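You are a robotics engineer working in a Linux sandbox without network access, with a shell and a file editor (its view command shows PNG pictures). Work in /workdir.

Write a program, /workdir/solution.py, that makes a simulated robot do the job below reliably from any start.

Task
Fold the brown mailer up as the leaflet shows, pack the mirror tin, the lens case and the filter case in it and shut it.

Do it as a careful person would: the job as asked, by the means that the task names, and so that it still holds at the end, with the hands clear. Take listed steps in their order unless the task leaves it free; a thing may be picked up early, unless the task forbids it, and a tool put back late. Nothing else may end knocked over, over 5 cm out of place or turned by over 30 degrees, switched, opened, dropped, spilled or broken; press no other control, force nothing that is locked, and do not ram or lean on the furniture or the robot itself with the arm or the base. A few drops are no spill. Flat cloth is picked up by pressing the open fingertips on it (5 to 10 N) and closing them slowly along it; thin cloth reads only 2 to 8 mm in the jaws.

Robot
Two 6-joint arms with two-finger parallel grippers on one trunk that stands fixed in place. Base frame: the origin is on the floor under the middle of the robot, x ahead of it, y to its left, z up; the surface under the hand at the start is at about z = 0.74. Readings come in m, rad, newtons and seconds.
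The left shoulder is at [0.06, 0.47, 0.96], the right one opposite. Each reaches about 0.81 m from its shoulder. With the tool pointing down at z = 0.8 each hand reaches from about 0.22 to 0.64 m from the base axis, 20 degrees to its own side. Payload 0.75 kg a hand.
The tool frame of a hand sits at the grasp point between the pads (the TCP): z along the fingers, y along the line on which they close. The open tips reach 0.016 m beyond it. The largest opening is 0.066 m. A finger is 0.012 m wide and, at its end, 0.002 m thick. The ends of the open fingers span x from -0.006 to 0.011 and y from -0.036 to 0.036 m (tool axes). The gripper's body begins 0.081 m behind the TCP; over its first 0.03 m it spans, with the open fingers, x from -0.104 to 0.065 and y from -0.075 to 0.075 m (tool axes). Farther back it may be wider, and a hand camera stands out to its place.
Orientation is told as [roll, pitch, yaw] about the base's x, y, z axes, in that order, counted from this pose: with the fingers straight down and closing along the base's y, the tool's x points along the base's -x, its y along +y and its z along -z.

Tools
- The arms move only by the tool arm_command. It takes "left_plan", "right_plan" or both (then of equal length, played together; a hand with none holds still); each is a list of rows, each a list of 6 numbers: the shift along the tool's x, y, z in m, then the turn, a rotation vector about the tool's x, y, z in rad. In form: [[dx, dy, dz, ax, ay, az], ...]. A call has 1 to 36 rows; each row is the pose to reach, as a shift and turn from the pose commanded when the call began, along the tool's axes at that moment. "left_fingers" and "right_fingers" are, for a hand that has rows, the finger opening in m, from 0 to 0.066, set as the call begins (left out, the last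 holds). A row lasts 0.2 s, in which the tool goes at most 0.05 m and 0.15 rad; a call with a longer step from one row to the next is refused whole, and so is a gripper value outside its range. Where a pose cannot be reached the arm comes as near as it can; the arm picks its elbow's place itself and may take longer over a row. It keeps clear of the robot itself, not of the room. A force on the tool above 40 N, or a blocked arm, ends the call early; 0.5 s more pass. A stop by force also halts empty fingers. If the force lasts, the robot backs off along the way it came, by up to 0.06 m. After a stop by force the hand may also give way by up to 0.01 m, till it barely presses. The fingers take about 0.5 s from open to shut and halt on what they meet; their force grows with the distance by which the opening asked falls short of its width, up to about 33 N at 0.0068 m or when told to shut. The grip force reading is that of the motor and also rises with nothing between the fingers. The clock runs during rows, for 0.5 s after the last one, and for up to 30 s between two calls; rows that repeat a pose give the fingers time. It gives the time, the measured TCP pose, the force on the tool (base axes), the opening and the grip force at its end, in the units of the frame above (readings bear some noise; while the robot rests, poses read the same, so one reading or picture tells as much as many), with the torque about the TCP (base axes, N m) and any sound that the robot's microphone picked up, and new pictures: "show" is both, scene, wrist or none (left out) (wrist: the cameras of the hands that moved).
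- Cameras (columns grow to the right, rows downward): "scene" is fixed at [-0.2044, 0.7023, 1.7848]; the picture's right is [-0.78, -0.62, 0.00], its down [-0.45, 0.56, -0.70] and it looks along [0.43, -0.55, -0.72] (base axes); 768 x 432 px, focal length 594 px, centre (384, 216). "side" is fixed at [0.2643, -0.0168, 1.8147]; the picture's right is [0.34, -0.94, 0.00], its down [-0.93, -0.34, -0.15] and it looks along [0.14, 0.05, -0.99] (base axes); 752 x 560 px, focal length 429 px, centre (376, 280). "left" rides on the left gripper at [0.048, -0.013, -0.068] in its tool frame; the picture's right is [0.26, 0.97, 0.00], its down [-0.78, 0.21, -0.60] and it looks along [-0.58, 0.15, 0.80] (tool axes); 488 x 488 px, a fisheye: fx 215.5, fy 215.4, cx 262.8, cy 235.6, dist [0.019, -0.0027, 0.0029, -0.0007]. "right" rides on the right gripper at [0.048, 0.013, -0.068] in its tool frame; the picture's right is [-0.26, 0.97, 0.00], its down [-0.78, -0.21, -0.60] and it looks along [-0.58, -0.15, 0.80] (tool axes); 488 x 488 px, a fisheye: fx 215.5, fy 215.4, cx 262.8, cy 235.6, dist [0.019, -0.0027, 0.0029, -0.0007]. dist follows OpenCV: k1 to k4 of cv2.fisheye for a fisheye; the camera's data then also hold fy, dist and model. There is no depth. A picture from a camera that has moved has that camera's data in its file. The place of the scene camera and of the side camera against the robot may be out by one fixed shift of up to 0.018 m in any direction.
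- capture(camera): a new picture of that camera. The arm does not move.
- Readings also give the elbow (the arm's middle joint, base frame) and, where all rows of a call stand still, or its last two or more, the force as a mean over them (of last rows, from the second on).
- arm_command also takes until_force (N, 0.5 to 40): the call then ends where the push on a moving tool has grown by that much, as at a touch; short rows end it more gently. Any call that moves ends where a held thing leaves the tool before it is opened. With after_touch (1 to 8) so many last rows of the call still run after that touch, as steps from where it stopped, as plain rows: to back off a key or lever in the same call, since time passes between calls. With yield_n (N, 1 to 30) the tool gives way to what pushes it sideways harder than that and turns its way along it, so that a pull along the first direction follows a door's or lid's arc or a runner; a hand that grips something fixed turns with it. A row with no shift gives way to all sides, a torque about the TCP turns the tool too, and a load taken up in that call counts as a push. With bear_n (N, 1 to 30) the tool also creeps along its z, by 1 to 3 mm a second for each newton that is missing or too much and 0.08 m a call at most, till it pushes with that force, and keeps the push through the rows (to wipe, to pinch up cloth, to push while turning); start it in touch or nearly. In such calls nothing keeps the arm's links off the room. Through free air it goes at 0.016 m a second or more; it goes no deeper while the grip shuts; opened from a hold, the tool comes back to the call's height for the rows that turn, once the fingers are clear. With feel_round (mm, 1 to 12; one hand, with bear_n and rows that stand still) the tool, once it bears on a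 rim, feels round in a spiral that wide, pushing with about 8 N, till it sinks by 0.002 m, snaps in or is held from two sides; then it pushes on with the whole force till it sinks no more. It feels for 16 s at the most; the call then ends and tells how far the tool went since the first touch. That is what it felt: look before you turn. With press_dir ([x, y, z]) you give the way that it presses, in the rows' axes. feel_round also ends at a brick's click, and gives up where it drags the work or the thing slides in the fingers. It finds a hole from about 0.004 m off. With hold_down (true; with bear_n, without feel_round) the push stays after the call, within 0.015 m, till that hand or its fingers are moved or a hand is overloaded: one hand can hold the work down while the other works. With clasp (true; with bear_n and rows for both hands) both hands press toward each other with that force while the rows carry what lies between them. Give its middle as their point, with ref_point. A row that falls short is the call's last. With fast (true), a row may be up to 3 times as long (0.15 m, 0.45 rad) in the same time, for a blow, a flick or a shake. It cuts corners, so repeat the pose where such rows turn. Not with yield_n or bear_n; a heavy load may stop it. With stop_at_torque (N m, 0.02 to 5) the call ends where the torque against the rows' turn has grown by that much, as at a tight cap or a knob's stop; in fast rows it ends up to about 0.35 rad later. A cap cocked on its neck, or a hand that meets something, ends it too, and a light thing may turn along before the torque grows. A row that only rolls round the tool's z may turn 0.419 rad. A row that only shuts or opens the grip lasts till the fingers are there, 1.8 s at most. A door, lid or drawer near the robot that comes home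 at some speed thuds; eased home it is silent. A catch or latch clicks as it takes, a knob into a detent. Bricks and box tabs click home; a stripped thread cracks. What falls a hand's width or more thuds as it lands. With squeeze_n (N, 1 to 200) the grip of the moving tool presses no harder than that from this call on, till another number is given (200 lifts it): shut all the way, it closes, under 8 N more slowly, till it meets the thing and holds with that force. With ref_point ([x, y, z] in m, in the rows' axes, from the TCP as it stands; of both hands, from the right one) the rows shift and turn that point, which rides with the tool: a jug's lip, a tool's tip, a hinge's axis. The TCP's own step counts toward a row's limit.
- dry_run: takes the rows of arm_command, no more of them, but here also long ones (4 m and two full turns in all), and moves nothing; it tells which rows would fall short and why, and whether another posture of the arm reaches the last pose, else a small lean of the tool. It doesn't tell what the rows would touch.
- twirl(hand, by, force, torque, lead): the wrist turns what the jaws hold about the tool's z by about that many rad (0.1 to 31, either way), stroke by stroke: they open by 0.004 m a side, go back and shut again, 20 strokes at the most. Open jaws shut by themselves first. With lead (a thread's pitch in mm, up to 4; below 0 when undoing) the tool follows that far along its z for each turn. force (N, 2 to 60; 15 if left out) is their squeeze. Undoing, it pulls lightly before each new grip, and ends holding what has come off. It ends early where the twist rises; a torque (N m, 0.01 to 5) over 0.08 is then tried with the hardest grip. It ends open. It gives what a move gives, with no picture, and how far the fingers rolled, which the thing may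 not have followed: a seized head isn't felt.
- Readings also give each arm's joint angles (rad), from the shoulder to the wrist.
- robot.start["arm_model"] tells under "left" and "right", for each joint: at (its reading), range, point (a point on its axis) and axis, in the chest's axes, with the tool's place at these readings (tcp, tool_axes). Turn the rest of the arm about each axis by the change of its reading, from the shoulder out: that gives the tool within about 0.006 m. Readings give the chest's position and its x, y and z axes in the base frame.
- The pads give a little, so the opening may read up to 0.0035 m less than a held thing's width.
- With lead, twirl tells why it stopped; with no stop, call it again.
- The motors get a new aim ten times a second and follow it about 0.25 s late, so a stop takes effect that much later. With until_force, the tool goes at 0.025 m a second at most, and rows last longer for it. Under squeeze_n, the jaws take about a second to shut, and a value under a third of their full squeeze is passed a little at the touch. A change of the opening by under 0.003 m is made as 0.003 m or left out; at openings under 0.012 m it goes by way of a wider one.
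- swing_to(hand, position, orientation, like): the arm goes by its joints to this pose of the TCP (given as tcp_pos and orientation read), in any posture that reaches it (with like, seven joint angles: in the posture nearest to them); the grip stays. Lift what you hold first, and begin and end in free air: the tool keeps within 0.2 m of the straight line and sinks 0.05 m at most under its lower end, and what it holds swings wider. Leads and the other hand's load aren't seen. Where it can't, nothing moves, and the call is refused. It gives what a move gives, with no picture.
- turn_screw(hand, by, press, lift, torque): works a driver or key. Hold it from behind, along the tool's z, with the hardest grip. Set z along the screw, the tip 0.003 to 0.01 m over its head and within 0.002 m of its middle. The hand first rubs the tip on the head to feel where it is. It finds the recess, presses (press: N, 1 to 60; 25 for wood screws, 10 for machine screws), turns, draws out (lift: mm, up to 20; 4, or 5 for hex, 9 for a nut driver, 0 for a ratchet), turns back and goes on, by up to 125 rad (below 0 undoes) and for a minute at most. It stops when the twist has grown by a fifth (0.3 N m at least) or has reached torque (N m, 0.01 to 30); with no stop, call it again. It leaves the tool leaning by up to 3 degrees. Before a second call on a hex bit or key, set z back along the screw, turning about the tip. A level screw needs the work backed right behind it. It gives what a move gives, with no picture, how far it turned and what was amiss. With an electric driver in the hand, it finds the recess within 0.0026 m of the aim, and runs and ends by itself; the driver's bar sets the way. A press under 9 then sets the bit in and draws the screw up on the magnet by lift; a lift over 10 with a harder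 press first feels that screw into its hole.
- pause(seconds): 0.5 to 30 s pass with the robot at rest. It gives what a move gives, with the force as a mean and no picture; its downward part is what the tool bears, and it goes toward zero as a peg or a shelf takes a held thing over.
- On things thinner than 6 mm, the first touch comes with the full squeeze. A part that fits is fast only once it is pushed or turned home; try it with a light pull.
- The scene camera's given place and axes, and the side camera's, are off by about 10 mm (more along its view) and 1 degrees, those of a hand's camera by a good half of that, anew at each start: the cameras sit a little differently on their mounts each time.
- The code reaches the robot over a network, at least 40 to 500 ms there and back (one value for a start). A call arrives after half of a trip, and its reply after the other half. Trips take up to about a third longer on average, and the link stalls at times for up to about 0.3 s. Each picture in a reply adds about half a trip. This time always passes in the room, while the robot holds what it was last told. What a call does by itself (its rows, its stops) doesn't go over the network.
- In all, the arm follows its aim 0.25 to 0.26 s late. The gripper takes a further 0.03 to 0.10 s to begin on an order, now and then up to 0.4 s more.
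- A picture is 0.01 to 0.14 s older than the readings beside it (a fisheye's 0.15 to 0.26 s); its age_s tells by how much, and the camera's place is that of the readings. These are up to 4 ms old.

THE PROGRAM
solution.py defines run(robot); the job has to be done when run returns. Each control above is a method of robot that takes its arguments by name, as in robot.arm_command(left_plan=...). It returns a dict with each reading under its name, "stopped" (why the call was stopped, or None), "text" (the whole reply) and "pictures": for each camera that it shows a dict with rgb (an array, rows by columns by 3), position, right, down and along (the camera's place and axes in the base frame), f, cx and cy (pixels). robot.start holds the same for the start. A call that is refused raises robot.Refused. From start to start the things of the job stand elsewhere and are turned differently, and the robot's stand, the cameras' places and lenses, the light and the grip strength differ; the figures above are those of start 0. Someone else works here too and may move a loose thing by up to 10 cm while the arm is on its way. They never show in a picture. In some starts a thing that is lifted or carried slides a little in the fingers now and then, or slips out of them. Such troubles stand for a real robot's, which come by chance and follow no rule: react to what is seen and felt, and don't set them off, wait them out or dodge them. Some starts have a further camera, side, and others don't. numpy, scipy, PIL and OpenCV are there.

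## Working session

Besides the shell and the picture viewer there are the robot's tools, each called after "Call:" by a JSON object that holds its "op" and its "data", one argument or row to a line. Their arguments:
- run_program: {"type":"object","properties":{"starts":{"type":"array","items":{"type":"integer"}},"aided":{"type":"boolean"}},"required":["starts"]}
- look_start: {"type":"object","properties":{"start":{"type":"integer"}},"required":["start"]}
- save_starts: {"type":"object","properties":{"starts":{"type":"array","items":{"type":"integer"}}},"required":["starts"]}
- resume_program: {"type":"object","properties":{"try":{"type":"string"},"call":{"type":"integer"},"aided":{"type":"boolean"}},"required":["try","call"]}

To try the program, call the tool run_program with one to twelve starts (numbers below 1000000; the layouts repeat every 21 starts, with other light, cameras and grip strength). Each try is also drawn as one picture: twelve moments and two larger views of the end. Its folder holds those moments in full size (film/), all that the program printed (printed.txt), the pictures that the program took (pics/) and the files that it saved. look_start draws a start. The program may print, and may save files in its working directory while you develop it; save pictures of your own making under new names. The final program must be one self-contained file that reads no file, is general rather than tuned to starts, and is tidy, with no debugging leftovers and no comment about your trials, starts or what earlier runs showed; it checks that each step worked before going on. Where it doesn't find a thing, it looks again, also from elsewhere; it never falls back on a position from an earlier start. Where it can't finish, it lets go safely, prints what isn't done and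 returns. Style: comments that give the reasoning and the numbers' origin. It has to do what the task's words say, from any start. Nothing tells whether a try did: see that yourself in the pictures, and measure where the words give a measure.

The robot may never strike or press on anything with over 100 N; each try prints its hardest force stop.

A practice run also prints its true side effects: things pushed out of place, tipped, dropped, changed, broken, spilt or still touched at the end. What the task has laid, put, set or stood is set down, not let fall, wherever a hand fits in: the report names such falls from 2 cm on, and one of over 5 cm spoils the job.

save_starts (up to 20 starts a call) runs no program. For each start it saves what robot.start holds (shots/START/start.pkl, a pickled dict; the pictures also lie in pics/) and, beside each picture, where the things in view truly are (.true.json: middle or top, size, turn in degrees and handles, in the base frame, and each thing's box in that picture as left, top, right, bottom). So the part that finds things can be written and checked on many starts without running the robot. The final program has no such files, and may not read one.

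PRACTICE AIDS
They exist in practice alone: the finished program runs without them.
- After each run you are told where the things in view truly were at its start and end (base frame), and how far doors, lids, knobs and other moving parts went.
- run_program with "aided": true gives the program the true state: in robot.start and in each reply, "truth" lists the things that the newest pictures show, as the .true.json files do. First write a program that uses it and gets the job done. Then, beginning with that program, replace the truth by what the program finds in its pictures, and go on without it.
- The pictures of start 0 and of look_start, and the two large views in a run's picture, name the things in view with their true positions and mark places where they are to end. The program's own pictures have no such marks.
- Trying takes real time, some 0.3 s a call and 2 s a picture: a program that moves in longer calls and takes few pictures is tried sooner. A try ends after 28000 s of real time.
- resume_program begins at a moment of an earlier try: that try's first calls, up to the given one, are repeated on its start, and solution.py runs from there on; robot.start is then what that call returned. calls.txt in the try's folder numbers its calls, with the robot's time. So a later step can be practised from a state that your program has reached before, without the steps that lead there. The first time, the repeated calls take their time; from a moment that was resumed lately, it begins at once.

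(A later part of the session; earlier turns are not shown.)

```bash
cd /workdir && wc -l src/*.py && cat src/a_head.py src/b_arm.py
```

```text
   69 src/a_head.py
  281 src/b_arm.py
  125 src/c_model.py
   57 src/d_view.py
  283 src/e_fit.py
  110 src/f_move.py
  435 src/g_fold.py
  382 src/h_job.py
   31 src/z_dev.py
    4 src/z_e2.py
   75 src/z_exp1.py
 1852 total
"""Folds a roll-end mailer from its flat blank, packs three things in it and shuts it.

The hands' cameras do all the seeing. The flat blank first serves as a calibration target for both arms; after that a
hinged model of the mailer is fitted to a pair of pictures before and after each step, which tells where the mailer is
and whether the step took. Lengths are in mm, forces in N and angles in degrees; only joint angles and rotation
vectors are in rad.
"""
import re
from contextlib import contextmanager
from functools import partial
from itertools import product

import cv2
import numpy as np
from scipy.optimize import least_squares
from scipy.spatial.transform import Rotation

A = np.array
HANDS = ('left', 'right')
OTHER = {'left': 'right', 'right': 'left'}
UP = A([0., 0., 1.])
TABLE = 740.        # height of the surface under the hands, from the robot's description


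class Trouble(Exception):
    """A step cannot go on as planned."""


# ---------------------------------------------------------------------------------------------------------- geometry

def cs(angle):
    return np.cos(np.radians(angle)), np.sin(np.radians(angle))


def wrap(angle):
    return (angle + 180) % 360 - 180


def heading(v):
    return np.degrees(np.arctan2(v[1], v[0]))


def rot_x(angle):
    c, s = cs(angle)
    return A([[1, 0, 0], [0, c, -s], [0, s, c]])


def rot_y(angle):
    c, s = cs(angle)
    return A([[c, 0, s], [0, 1, 0], [-s, 0, c]])


def rot_z(angle):
    c, s = cs(angle)
    return A([[c, -s, 0], [s, c, 0], [0, 0, 1]])


def rot(vector):
    return cv2.Rodrigues(A(vector, float))[0]


def rot_vector(R):
    return Rotation.from_matrix(R).as_rotvec()


def unit(v):
    return v / np.linalg.norm(v, axis=-1, keepdims=True)


# -------------------------------------------------------------------------------------------------------------- arms

# Shoulders, links and joint ranges as the robot's arm model gives them. The two arms are mirror images.
SHOULDER = {'left': A([60., 470., 960.]), 'right': A([60., -470., 960.])}
MIRROR = {'left': -1., 'right': 1.}
UPPER_ARM, UPPER_ARM_BEND, FOREARM, WRIST_TO_TCP = 305.85, 11.218, 300., 200.
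JOINT_LOW = A([-3.054, -1.815, .035, -3.054, -1.83, -3.054])
JOINT_HIGH = A([3.054, 1.2217, 3.1067, 3.054, 2.199, 3.054])
FLANGE = A([[0., 0, 1], [0, 1, 0], [-1, 0, 0]])
DOWN = np.diag([-1., 1., -1.])      # the tool's axes at roll = pitch = yaw = 0
OPEN = 66.
STIFFNESS = A([160., 250, 250, 100, 150, 100]) * 1000       # N mm of torque for each rad that a joint lags


def chain(hand, q):
    """The TCP's place, the tool's axes, and a point on and the direction of each joint's axis."""
    m, d, shoulder = MIRROR[hand], np.degrees(q), SHOULDER[hand]
    waist = rot_z(m * d[0])
    elbow = shoulder + waist @ rot_y(d[1] + UPPER_ARM_BEND) @ [0, 0, UPPER_ARM]
    forearm = waist @ rot_y(d[1] + d[2] - 90)
    wrist = elbow + forearm[:, 0] * FOREARM
    rolled = forearm @ rot_x(m * d[3])
    flange = rolled @ rot_y(d[4]) @ rot_x(m * d[5])
    return (wrist + flange[:, 0] * WRIST_TO_TCP, flange @ FLANGE, A([shoulder, shoulder, elbow, wrist, wrist, wrist]),
            A([m * UP, waist[:, 1], waist[:, 1], m * forearm[:, 0], rolled[:, 1], m * flange[:, 0]]))


def forward(hand, q):
    return chain(hand, q)[:2]


def jacobian(hand, q, back=0.):
    """How each joint moves the point that lies so far behind the TCP."""
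    p, R, points, axes = chain(hand, q)
    return np.cross(axes, p - back * R[:, 2] - points).T


def inverse(hand, p, R):
    """Joint angles with the elbow up and the wrist bent down, or None out of reach."""
    m, d = MIRROR[hand], p - R[:, 2] * WRIST_TO_TCP - SHOULDER[hand]
    span = np.linalg.norm(d)
    if span > UPPER_ARM + FOREARM:
        return None
    rise = np.arctan2(d[2], np.hypot(d[0], d[1]))
    at_shoulder = np.arccos((UPPER_ARM ** 2 + span ** 2 - FOREARM ** 2) / (2 * UPPER_ARM * span))
    at_wrist = np.arccos((FOREARM ** 2 + span ** 2 - UPPER_ARM ** 2) / (2 * FOREARM * span))
    lean, pitch = np.pi / 2 - rise - at_shoulder - np.radians(UPPER_ARM_BEND), at_wrist - rise
    M = (rot_z(heading(d)) @ rot_y(np.degrees(pitch))).T @ R @ FLANGE.T
    return A([m * np.radians(heading(d)), lean, pitch - lean + np.pi / 2, m * np.arctan2(M[1, 0], -M[2, 0]),
              np.arccos(np.clip(M[0, 0], -1, 1)), m * np.arctan2(M[0, 1], M[0, 2])])


def feasible(hand, poses):
    """All within reach, with room to the joints' ends and away from the straight wrist and the straight elbow."""
    angles = [inverse(hand, *pose[:2]) for pose in poses]
    return all(q is not None and q[4] > .28 and q[2] > .35 and np.all((q > JOINT_LOW + .1) & (q < JOINT_HIGH - .1))
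               for q in angles)


class Arm:
    """What is known about one arm."""

    def __init__(self, hand):
        self.hand = hand
        self.offsets = np.zeros(6)      # true joint angles less their readings
        self.mount = np.zeros(6)        # the camera's shift and turn from its told place on the hand
        self.droop = np.zeros(6)        # the part of each joint's lag that is learnt in free air
        self.command = None             # the pose last commanded, from which the next rows count
        self.goal = None                # the true pose last aimed at
        self.push = np.zeros(3)         # the force last asked of the fingertips
        self.sure = False               # whether the commanded pose is known exactly

    def slack(self, q):
        """Middle and half width of each joint's lag. Both grow with the joint's lever on the hand's weight."""
        lever = jacobian(self.hand, q, back=130)[2] / 1000
        middle = A([0, 0, .33, 0, 0, 0]) - A([0, 3., 0, 6.5, 5.3, 0]) * lever
        return self.droop + np.radians(middle), np.radians([.17, .3 + 1.8 * abs(lever[1]), .45, .25, .27, .25])


class Rig:
    """Moves the true fingertips along waypoints (place, axes[, push]).

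    The joints are soft and have friction, so each commanded joint leads by its slack in the way that it is going,
    and by the give that makes the wanted push.
    """

    def __init__(self, robot):
        self.robot, self.last = robot, robot.start
        self.arms = {hand: Arm(hand) for hand in HANDS}
        self.clicks = 0
        self.effort = 1.        # scales all pushes

    def call(self, name, **arguments):
        try:
            self.last = getattr(self.robot, name)(**arguments)
        except self.robot.Refused as refusal:
            raise Trouble(f'the robot refused a move ({refusal})')
        self.clicks += bool(re.search(r'heard:.*click', self.last['text']))
        return self.last

    def joints(self, hand):
        return np.delete(A(self.last[hand + '_joint angles']), 2)       # the third reading is no joint

    def pose(self, hand):
        return forward(hand, self.joints(hand) + self.arms[hand].offsets)

    def opening(self, hand):
        return self.last[hand + '_grip_width'] * 1000

    def take_over(self, hand):
        """Makes the next move start from where the hand has got to."""
        self.arms[hand].goal, self.arms[hand].push = self.pose(hand), np.zeros(3)

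    def swing(self, hand, pose):
        """Goes to a pose by the robot's own planner; from there on the commanded pose is known exactly."""
        arm = self.arms[hand]
        q = inverse(hand, *pose[:2]) - arm.offsets
        p, R = forward(hand, q)
        self.call('swing_to', hand=hand, position=(p / 1000).tolist(), like=np.insert(q, 2, 0).tolist(),
                  orientation=Rotation.from_matrix(R @ DOWN).as_euler('xyz').tolist())
        arm.command, arm.goal, arm.push, arm.sure = (p, R), pose[:2], np.zeros(3), True

    def legs(self, hand, waypoints, step, turn, travel):
        """For each waypoint, the true joint angles as a function of 0..1, and the number of rows that it needs."""
        def solve(p, R):
            q = inverse(hand, p, R)
            if q is None:
                raise Trouble(f'a pose is out of the {hand} reach')
            return q

        def leg(p0, R0, p1, R1):
            q0, q1, turning = solve(p0, R0), solve(p1, R1), rot_vector(R0.T @ R1)

            def wrist_by_joints(u):
                q = q0 + (q1 - q0) * u
                for _ in range(4):
                    q[:3] += np.linalg.solve(jacobian(hand, q)[:, :3], p0 + (p1 - p0) * u - forward(hand, q)[0])
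                return q

            return wrist_by_joints if travel else lambda u: solve(p0 + (p1 - p0) * u, R0 @ rot(turning * u))

        poses = [self.arms[hand].goal] + [w[:2] for w in waypoints]
        out = []
        for a, b in zip(poses, poses[1:]):
            path = leg(*a, *b)
            shift, angle = np.sum(strides([forward(hand, path(u)) for u in np.linspace(0, 1, 5)]), 0)
            out.append((path, max(1, int(np.ceil(max(shift / step, np.degrees(angle) / turn) - 1e-6)))))
        return out

    def commands(self, hand, waypoints, legs, counts):
        """The joint angles to command, row by row, beginning with the present command."""
        arm, q = self.arms[hand], self.joints(hand)
        rows = [inverse(hand, *arm.command)]
        middle, half = arm.slack(q)
        way = np.clip((rows[0] + middle - q) / half, -1, 1)
        for waypoint, (path, _), count in zip(waypoints, legs, counts):
            before, arm.push = arm.push, waypoint[2] if len(waypoint) > 2 else np.zeros(3)
            for u in np.arange(1, count + 1) / count:
                aim_q = path(u) - arm.offsets
                way = np.clip(way + (aim_q - q) / np.radians(.06), -1, 1)       # turns over within the readings' step
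                q = aim_q
                middle, half = arm.slack(q)
                give = jacobian(hand, q).T @ (before + (arm.push - before) * u) * self.effort / STIFFNESS
                rows.append(q - middle + half * way + give)
        arm.goal = waypoints[-1][:2]
        return rows, way

    def move(self, plans, fingers=None, step=20., turn=7., hold=0, travel=False, **options):
        """plans: a waypoint or a list of them for each hand. step and turn bound a row of 0.2 s; hold adds rows at rest.

        travel goes through free air at nearly the top speed, and turns the wrist by its joints, so that they neither
        pass their ends nor straighten.
        """
        plans = {hand: plan if isinstance(plan, list) else [plan] for hand, plan in plans.items()}
        if travel:
            step, turn = 45., 8.
        legs = {hand: self.legs(hand, plan, step, turn, travel) for hand, plan in plans.items()}
        counts = np.max([[count for _, count in legs[hand]] for hand in plans], 0)
        angles, ways, rows = {}, {}, {hand: [] for hand in plans}
        for hand in plans:
            angles[hand], ways[hand] = self.commands(hand, plans[hand], legs[hand], counts)
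        steps = np.max([strides([forward(hand, q) for q in angles[hand]]) for hand in plans], 0)
        for i, (shift, angle) in enumerate(steps):
            parts = max(1, int(np.ceil(max(shift / 47, angle / .142))))     # a row may have 50 mm and 0.15 rad
            for hand in plans:
                a, b = angles[hand][i:i + 2]
                rows[hand] += [forward(hand, a + (b - a) * (k + 1) / parts) for k in range(parts)]
        for hand, width in (fingers or {}).items():
            options[hand + '_fingers'] = float(width) / 1000
        self.play({hand: poses + poses[-1:] * hold for hand, poses in rows.items()}, options)
        if travel:
            for hand in plans:
                arm = self.arms[hand]
                error = self.joints(hand) + arm.offsets - inverse(hand, *arm.goal)
                arm.droop += .35 * np.clip(error, -.01, .01) * (abs(ways[hand]) > .99)

    def play(self, rows, options):
        """Sends the poses in calls of 36 rows at most."""
        while any(rows.values()):
            total = len(next(iter(rows.values())))
            count = min(36, total)
            arguments = {key: value for key, value in options.items() if key != 'show' or count == total}
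            for hand, poses in rows.items():
                p0, R0 = self.arms[hand].command
                arguments[hand + '_plan'] = [np.r_[R0.T @ (p - p0) / 1000, rot_vector(R0.T @ R)].tolist()
                                             for p, R in poses[:count]]
            reply = self.call('arm_command', **arguments)
            stopped = reply['stopped'] or ('a row fell short' if 'out of reach' in reply['text'] else None)
            if not stopped:
                for hand, poses in rows.items():
                    self.arms[hand].command, rows[hand] = poses[count - 1], poses[count:]
                continue
            # After a stop the rows of both arms count from where they stand, less most of their sag.
            rows = {hand: rows.get(hand, [arm.command] * total) for hand, arm in self.arms.items()}
            for hand, arm in self.arms.items():
                q = self.joints(hand)
                arm.command, arm.sure = forward(hand, q - .7 * arm.slack(q)[0]), False
            if 'held thing' not in stopped:
                self.effort *= .9 if 'force' in stopped else 1
                raise Trouble('a hand met too much force' if 'force' in stopped else 'a hand did not get to its place')
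            # Card that brushes past both pads counts as a lost load too. So the move goes on; its step checks later.
            row = re.search(r'row (\d+)', stopped)
            for hand, arm in self.arms.items():
                rest = rows[hand][min(int(row.group(1)) if row else count, count) - 1:]
                (p0, R0), (p1, R1) = arm.command, rest[0]
                rows[hand] = [(p0 + (p1 - p0) * u, R0 @ rot(rot_vector(R0.T @ R1) * u)) for u in (1 / 3, 2 / 3)] + rest

    def back_off(self, hand):
        """Lets go, and leaves along the fingers and then toward the hand's own side."""
        self.take_over(hand)
        here = self.arms[hand].goal
        p, R = backed(here, 65)
        self.move({hand: here}, {hand: OPEN}, hold=3, squeeze_n=200)
        self.move({hand: [(p, R), (p + [0, -70 * MIRROR[hand], 30], R)]}, step=15)


def strides(poses):
    """Shift and turn from each pose to the next."""
    return A([(np.linalg.norm(b[0] - a[0]), np.linalg.norm(rot_vector(a[1].T @ b[1])))
              for a, b in zip(poses, poses[1:])])


def aim(azimuth, elevation, roll=0.):
    """Tool axes with the wrist toward that azimuth and so high over the table. At roll 0 the fisheye is beneath."""
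    (ca, sa), (ce, se) = cs(azimuth), cs(elevation)
    x, z = A([se * ca, se * sa, -ce]), -A([ce * ca, ce * sa, se])
    return np.column_stack([x, np.cross(z, x), z]) @ rot_z(roll)


class Side:
    """One hand in a frame on the table: x toward that hand's own side, y toward the lid, z up from the table.

    The mailer is symmetric, so one set of waypoints serves both hands.
    """

    def __init__(self, rig, hand, place):
        self.rig, self.hand = rig, hand
        self.anchor(place)

    def anchor(self, place):
        self.origin = A([place['x'], place['y'], TABLE])
        self.axes = rot_z(place['yaw']) @ np.diag([MIRROR[self.hand], 1, 1])

    def tip(self, p, R, off=0., push=(0., 0., 0.)):
        """The waypoint that puts a fingertip's middle at p; off is how far that tip lies along the tool's y."""
        tcp = A(p, float) - R @ [3.6, off, 16]
        return self.origin + self.axes @ tcp, self.axes @ R @ np.diag([1, MIRROR[self.hand], 1]), self.axes @ push

    def where(self, off=0.):
        p, R = self.rig.pose(self.hand)
        return self.axes.T @ (p + R @ [3.6, off * MIRROR[self.hand], 16] - self.origin)

    def go(self, plan, fingers=None, **options):
        self.rig.move({self.hand: plan}, None if fingers is None else {self.hand: fingers}, **options)


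def backed(waypoint, back, up=0.):
    """The same pose drawn back along the fingers, and lifted."""
    return waypoint[0] - waypoint[1][:, 2] * back + UP * up, waypoint[1]
```

```bash
cd /workdir && cat src/c_model.py src/f_move.py
```

```text
# -------------------------------------------------------------------------------------------------------- the mailer

# Sizes measured on pictures of the flat blank. Its frame: the middle of the base, x to the right, y toward the lid.
CARD = 3.
HALF_LENGTH, HALF_WIDTH = 93.4, 51.5        # of the base, to its creases
WALL, OUTER, TOP, INNER = 57.7, 57.9, 7.1, 54.6     # front and back wall; the three strips of a rolled side wall
LID, TUCK, WING = 99.9, 50.6, 48.4
EAR_CREASE, WING_CREASE = 90., 82.2


def both_halves(half):
    return half + [(-x, y) for x, y in reversed(half)]


def make_panels():
    """name: (parent, a point on its crease, the way across that crease, outline), parents first."""
    ear = [(90, 54.5), (135, 54.5), (136.8, 57), (136.8, 91.3), (111, 104.5), (90, 109.2)]
    panels = {
        'base': (None, (0, 0), (0, 0), both_halves([(93.4, -51.5), (93.4, 51.5)])),
        'front': ('base', (0, -51.5), (0, -1), both_halves([(90, -109.2), (90, -51.5)])),
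        'back': ('base', (0, 51.5), (0, 1), both_halves([(90, 51.5), (90, 109.2)])),
        'lid': ('back', (0, 109.2), (0, 1), both_halves([(82.2, 109.2), (82.2, 209.1)])),
        'tuck': ('lid', (0, 209.1), (0, 1),
                 both_halves([(77, 209.1), (77, 240), (74.4, 249.7), (67.5, 256.6), (58, 259.7)]))}
    for hand in HANDS:
        m = MIRROR[hand]
        for name, parent, crease, outline in (
                ('front ear', 'front', 90, [(x, -y) for x, y in reversed(ear)]),
                ('back ear', 'back', 90, ear),
                ('wing', 'lid', 82.2, [(82.2, 110.5), (95, 114), (110, 126), (123.3, 142.5), (130.2, 160),
                                       (130.6, 170), (130, 184.3), (82.2, 201.8)]),
                ('outer', 'base', 93.4, [(93.4, -52.4), (151.3, -52.4), (151.3, 52.4), (93.4, 52.4)]),
                ('top', hand + ' outer', 151.3, [(151.3, -48.4), (158.4, -48.4), (158.4, 48.4), (151.3, 48.4)]),
                ('inner', hand + ' top', 158.4, [(158.4, -48.4), (213, -45.2), (213, 45.2), (158.4, 48.4)])):
            panels[f'{hand} {name}'] = parent, (m * crease, 0), (m, 0), [(m * x, y) for x, y in outline][::int(m)]
    return panels


PANELS = make_panels()
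HINGES, PLACE = list(PANELS)[1:], ('x', 'y', 'yaw')


def flat_mailer(x, y, yaw):
    """A mailer's state: its place on the table and the angle of each crease."""
    return dict({name: 0. for name in HINGES}, x=x, y=y, yaw=yaw)


# The angles at which a side wall's three strips come to rest: half way up, sprung open after rolling, and locked.
STRIPS = 'outer', 'top', 'inner'
HALF_UP, SPRUNG, LOCKED = (41, 10, 8), (50, 32, 72), (90, 90, 90, 90, 90)


def side_wall(hand, angles):
    """A locked wall holds its two ears square as well."""
    return {f'{hand} {name}': angle for name, angle in zip((*STRIPS, 'front ear', 'back ear'), angles)}


def on_table(place, point):
    return A([place['x'], place['y']]) + rot_z(place['yaw'])[:2, :2] @ point


def in_frame(place, points):
    return (points - [place['x'], place['y']]) @ rot_z(place['yaw'])[:2, :2]


def placed(state):
    """For each panel the turn and the shift that take its points (z = 0 in mid card) to the base frame."""
    frames = {'base': (rot_z(state['yaw']), A([state['x'], state['y'], TABLE + CARD / 2]))}
    for name in HINGES:
        parent, crease, across, _ = PANELS[name]
        R, point = rot(A([across[1], -across[0], 0]) * np.radians(state[name])), A([*crease, 0.])
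        R0, t0 = frames[parent]
        frames[name] = R0 @ R, R0 @ (point - R @ point) + t0
    return A([R for R, _ in frames.values()]), A([t for _, t in frames.values()])


def make_slabs(step=4.):
    """Each panel as the half spaces that bound it, and points along the rims of both its faces."""
    planes, rims = [], []
    for index, (_, _, _, outline) in enumerate(PANELS.values()):
        corners = A(outline, float)
        bounds = [(0, 0, 1, CARD / 2), (0, 0, -1, CARD / 2)]
        for a, b in zip(corners, np.roll(corners, -1, 0)):
            length, along = np.linalg.norm(b - a), unit(b - a)
            out = A([along[1], -along[0]])
            bounds.append((*out, 0, out @ a))
            count = max(1, int((length - 3) / step))
            for x, y in a + np.outer(1.5 + (np.arange(count) + .5) / count * (length - 3), along):
                if (abs(x) < 12 and y < -100) or (abs(x) > 210 and abs(y) < 11):
                    continue        # the thumb notch and the locking tabs are left out
                rims += [(index, x, y, z, *along, 0, *out, 0) for z in (CARD / 2, -CARD / 2)]
        planes.append(bounds + bounds[:1] * (12 - len(bounds)))
    rims = A(rims)
    return A(planes), rims[:, 0].astype(int), rims[:, 1:4], rims[:, 4:7], rims[:, 7:10]


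PLANES, RIM_PANEL, RIM_POINT, RIM_ALONG, RIM_OUT = make_slabs()


def cast(frames, eye, rays):
    """How far along each ray it first meets the card; infinite if it does not."""
    normals = np.einsum('pij,pkj->pki', frames[0], PLANES[..., :3])
    room = PLANES[..., 3] - np.einsum('pki,pi->pk', normals, eye - frames[1])
    rate = normals @ rays.T + 1e-12
    reach = room[..., None] / rate
    enter, leave = np.where(rate < 0, reach, 0).max(1), np.where(rate > 0, reach, np.inf).min(1)
    return np.where(enter < leave, enter, np.inf).min(0)


def make_loop(outline, count=24):
    """An outline with points between its corners, so that it can follow a lens's bend."""
    corners, steps = A(outline + outline[:1], float), np.arange(count) * len(outline) / count
    return np.column_stack([np.interp(steps, np.arange(len(corners)), values) for values in corners.T] + [0 * steps])


LOOPS = A([make_loop(outline) for _, _, _, outline in PANELS.values()])


def footprint(state, to_pixel, shape):
    """The mailer's panels filled in a picture."""
    R, t = placed(state)
    mask = np.zeros(shape, np.uint8)
    for loop in np.round(to_pixel(LOOPS @ R.transpose(0, 2, 1) + t[:, None]) * 16).astype(np.int32):
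        cv2.fillPoly(mask, [loop], 1, shift=4)
    return mask
# ------------------------------------------------------------------------------------------------ dragging, carrying

def spot(x, y, yaw=-90.):
    """A place on the table; at a yaw of -90 the lid points away from the robot."""
    return dict(x=x, y=y, yaw=yaw)


STAND = 180.        # the plate of the robot's stand ends here, a hand's height over the table
MIDDLE, SWEEP = A([0, 35]), 232.        # the flat blank's middle, and how far its corners lie from there
# The fingertips drag by small panels: a large one rubs on the table at its far corners, and the pad would slip first.
HANDLES = both_halves([(30, -85), (113, -76), (185, 0), (125, 0), (113, 76), (104, 165), (40, 230)])


def pivot(place):
    return on_table(place, MIDDLE)


def about(middle, yaw):
    return spot(*on_table(spot(*middle, yaw), -MIDDLE), wrap(yaw))


def drag(goal, handles, F, G, mailer):
    """Each hand presses on a panel that lies flat, and together they slide and turn the mailer to the goal."""
    rig = F.rig
    middles = np.linspace(pivot(mailer), pivot(goal), 7)
    yaws = mailer['yaw'] + np.linspace(0, wrap(goal['yaw'] - mailer['yaw']), 7)
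    paths = [A([on_table(about(*place), handle) for place in zip(middles, yaws)]) for handle in handles]

    def stroke(hand, path, R):
        frames = [Side(rig, hand, spot(*p)) for p in path]
        # The card's friction on the table, about 0.45, would else lift a hand that pulls toward its shoulder.
        way = np.c_[np.gradient(path, axis=0), np.zeros(len(path))]
        pushes = 8 * (.45 * way / (np.linalg.norm(way, axis=1, keepdims=True) + 1) - UP)
        first, last = ([frame.tip([0, 0, z], R) for z in (70, 16, 5)] for frame in (frames[0], frames[-1]))
        pressed = [(*frame.tip([0, 0, 5], R)[:2], push) for frame, push in zip(frames, pushes)]
        return first + [(*first[-1][:2], -8 * UP)] * 2 + pressed + pressed[-1:] + last[::-1]

    plans = {}
    for hand in HANDS:
        def fault(path):
            """Best is a panel far out on the hand's own side that stays clear of the table's near edge."""
            return (MIRROR[hand] * (path - middles)[:, 1]).max() + 3 * max(0, 285 - path[:, 0].min())

        options = (stroke(hand, path, aim(azimuth, slope)) for path in sorted(paths, key=fault)[:len(paths) // 4 + 1]
                   for slope in (56, 72, 46) for azimuth in (0, 15, -60))
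        plans[hand] = next((plan for plan in options if feasible(hand, plan)), None)
        if plans[hand] is None:
            raise Trouble('the mailer lies out of reach')
    rig.move({hand: plans[hand][0] for hand in HANDS}, dict.fromkeys(HANDS, 0), travel=True)
    rig.move({hand: plans[hand][1:] for hand in HANDS}, step=15)
    return goal


LOW, HIGH = 28., 74.        # a carried thing's foot passes over the other things, and over the mailer's walls
# The wings come down from 76 mm outward, deepest toward the front. There the round tin leaves them room of itself.
PACKING_END = {'mirror tin': 76., 'lens case': 71., 'filter case': 71.}


class Grip:
    """A way to hold a thing across its width: the wrist leans back along it, and the fingers sit behind its middle."""
    HEIGHT = 5.     # of the fingertips over the thing's foot

    def __init__(self, name, lean=0., behind=0.):
        self.name, self.R, self.behind = name, rot_x(lean) @ aim(0, 90, -90), behind
        self.width = THINGS[name][1]

    def pose(self, side, x, y, z):
        """The waypoint that puts the middle of the thing's foot there, its length along y."""
        return side.tip([x, y - self.behind, z + self.HEIGHT], self.R)

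    def frame(self, rig, thing):
        """The frame on the thing in which the nearer hand reaches this grip with the least strain on its wrist."""
        (length, width, disc), hand = THINGS[self.name][:3], 'left' if thing[1] > 0 else 'right'
        frames = [Side(rig, hand, spot(*thing[:2], thing[2] - 90 + turn))
                  for turn in range(0, 360, 15 if disc else 90 if length == width else 180)]
        frames = [frame for frame in frames if feasible(hand, [self.pose(frame, 0, 0, z) for z in (0, 50, 110)])]
        if not frames:
            raise Trouble(f'the {self.name} lies out of reach')

        def strain(frame):
            p, R, _ = self.pose(frame, 0, 0, 0)
            q, rail = inverse(hand, p, R), p[0] - 90 * R[0, 2] - 75 * abs(R[0, 1]) - 32 * abs(R[0, 0])
            return abs(q[3]) + abs(q[4] - 1.3) + .3 * abs(q[5]) + max(0, STAND + 15 - rail) / 5
        return min(frames, key=strain)

    def check(self, side):
        """The pads give by up to 3.5 mm; a thing that is caught askew reads wider."""
        if not -5 < side.rig.opening(side.hand) - self.width < 3:
            raise Trouble(f'the {self.name} is not in the fingers')

    def set_down(self, side):
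        """On the table, at the frame's origin. Empty fingers may be over the thing, so they do not come down."""
        side.go(self.pose(side, 0, 0, LOW), travel=True)
        if side.rig.opening(side.hand) > 10:
            side.go(self.pose(side, 0, 0, 0), step=12, hold=1)
            side.go(self.pose(side, 0, 0, 0), OPEN, hold=2)
        side.go(self.pose(side, 0, 0, 100), OPEN, step=35)


def push_to_end(name, thing, F, G, mailer):
    """A shut hand pushes a packed thing toward the nearer side wall."""
    x, y = thing[0] * MIRROR[F.hand], thing[1] + 5      # the leaning finger meets the top edge 5 mm before its tip
    way, width = np.sign(x), THINGS[name][1]
    # There a shut finger's back stands 7 mm off the hand's middle. It is turned to lie flat on the thing's side.
    start, end, R = x - way * (width / 2 + 19), way * (PACKING_END[name] - width - 7), rot_z(-11 * way) @ Grip(name, 27).R
    F.go([F.tip([170, -20, 110], R), F.tip([start, y - 12, 90], R)], 0, travel=True)
    F.go(F.tip([start, y, 30], R))
    F.go([F.tip([start, y, 9], R), F.tip([end, y, 9], R)], step=8, hold=2)
    F.go([F.tip([end - way * 12, y, 14], R), F.tip([0, y - 12, 90], R), F.tip([170, -20, 120], R)], step=25)
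    return {}
```

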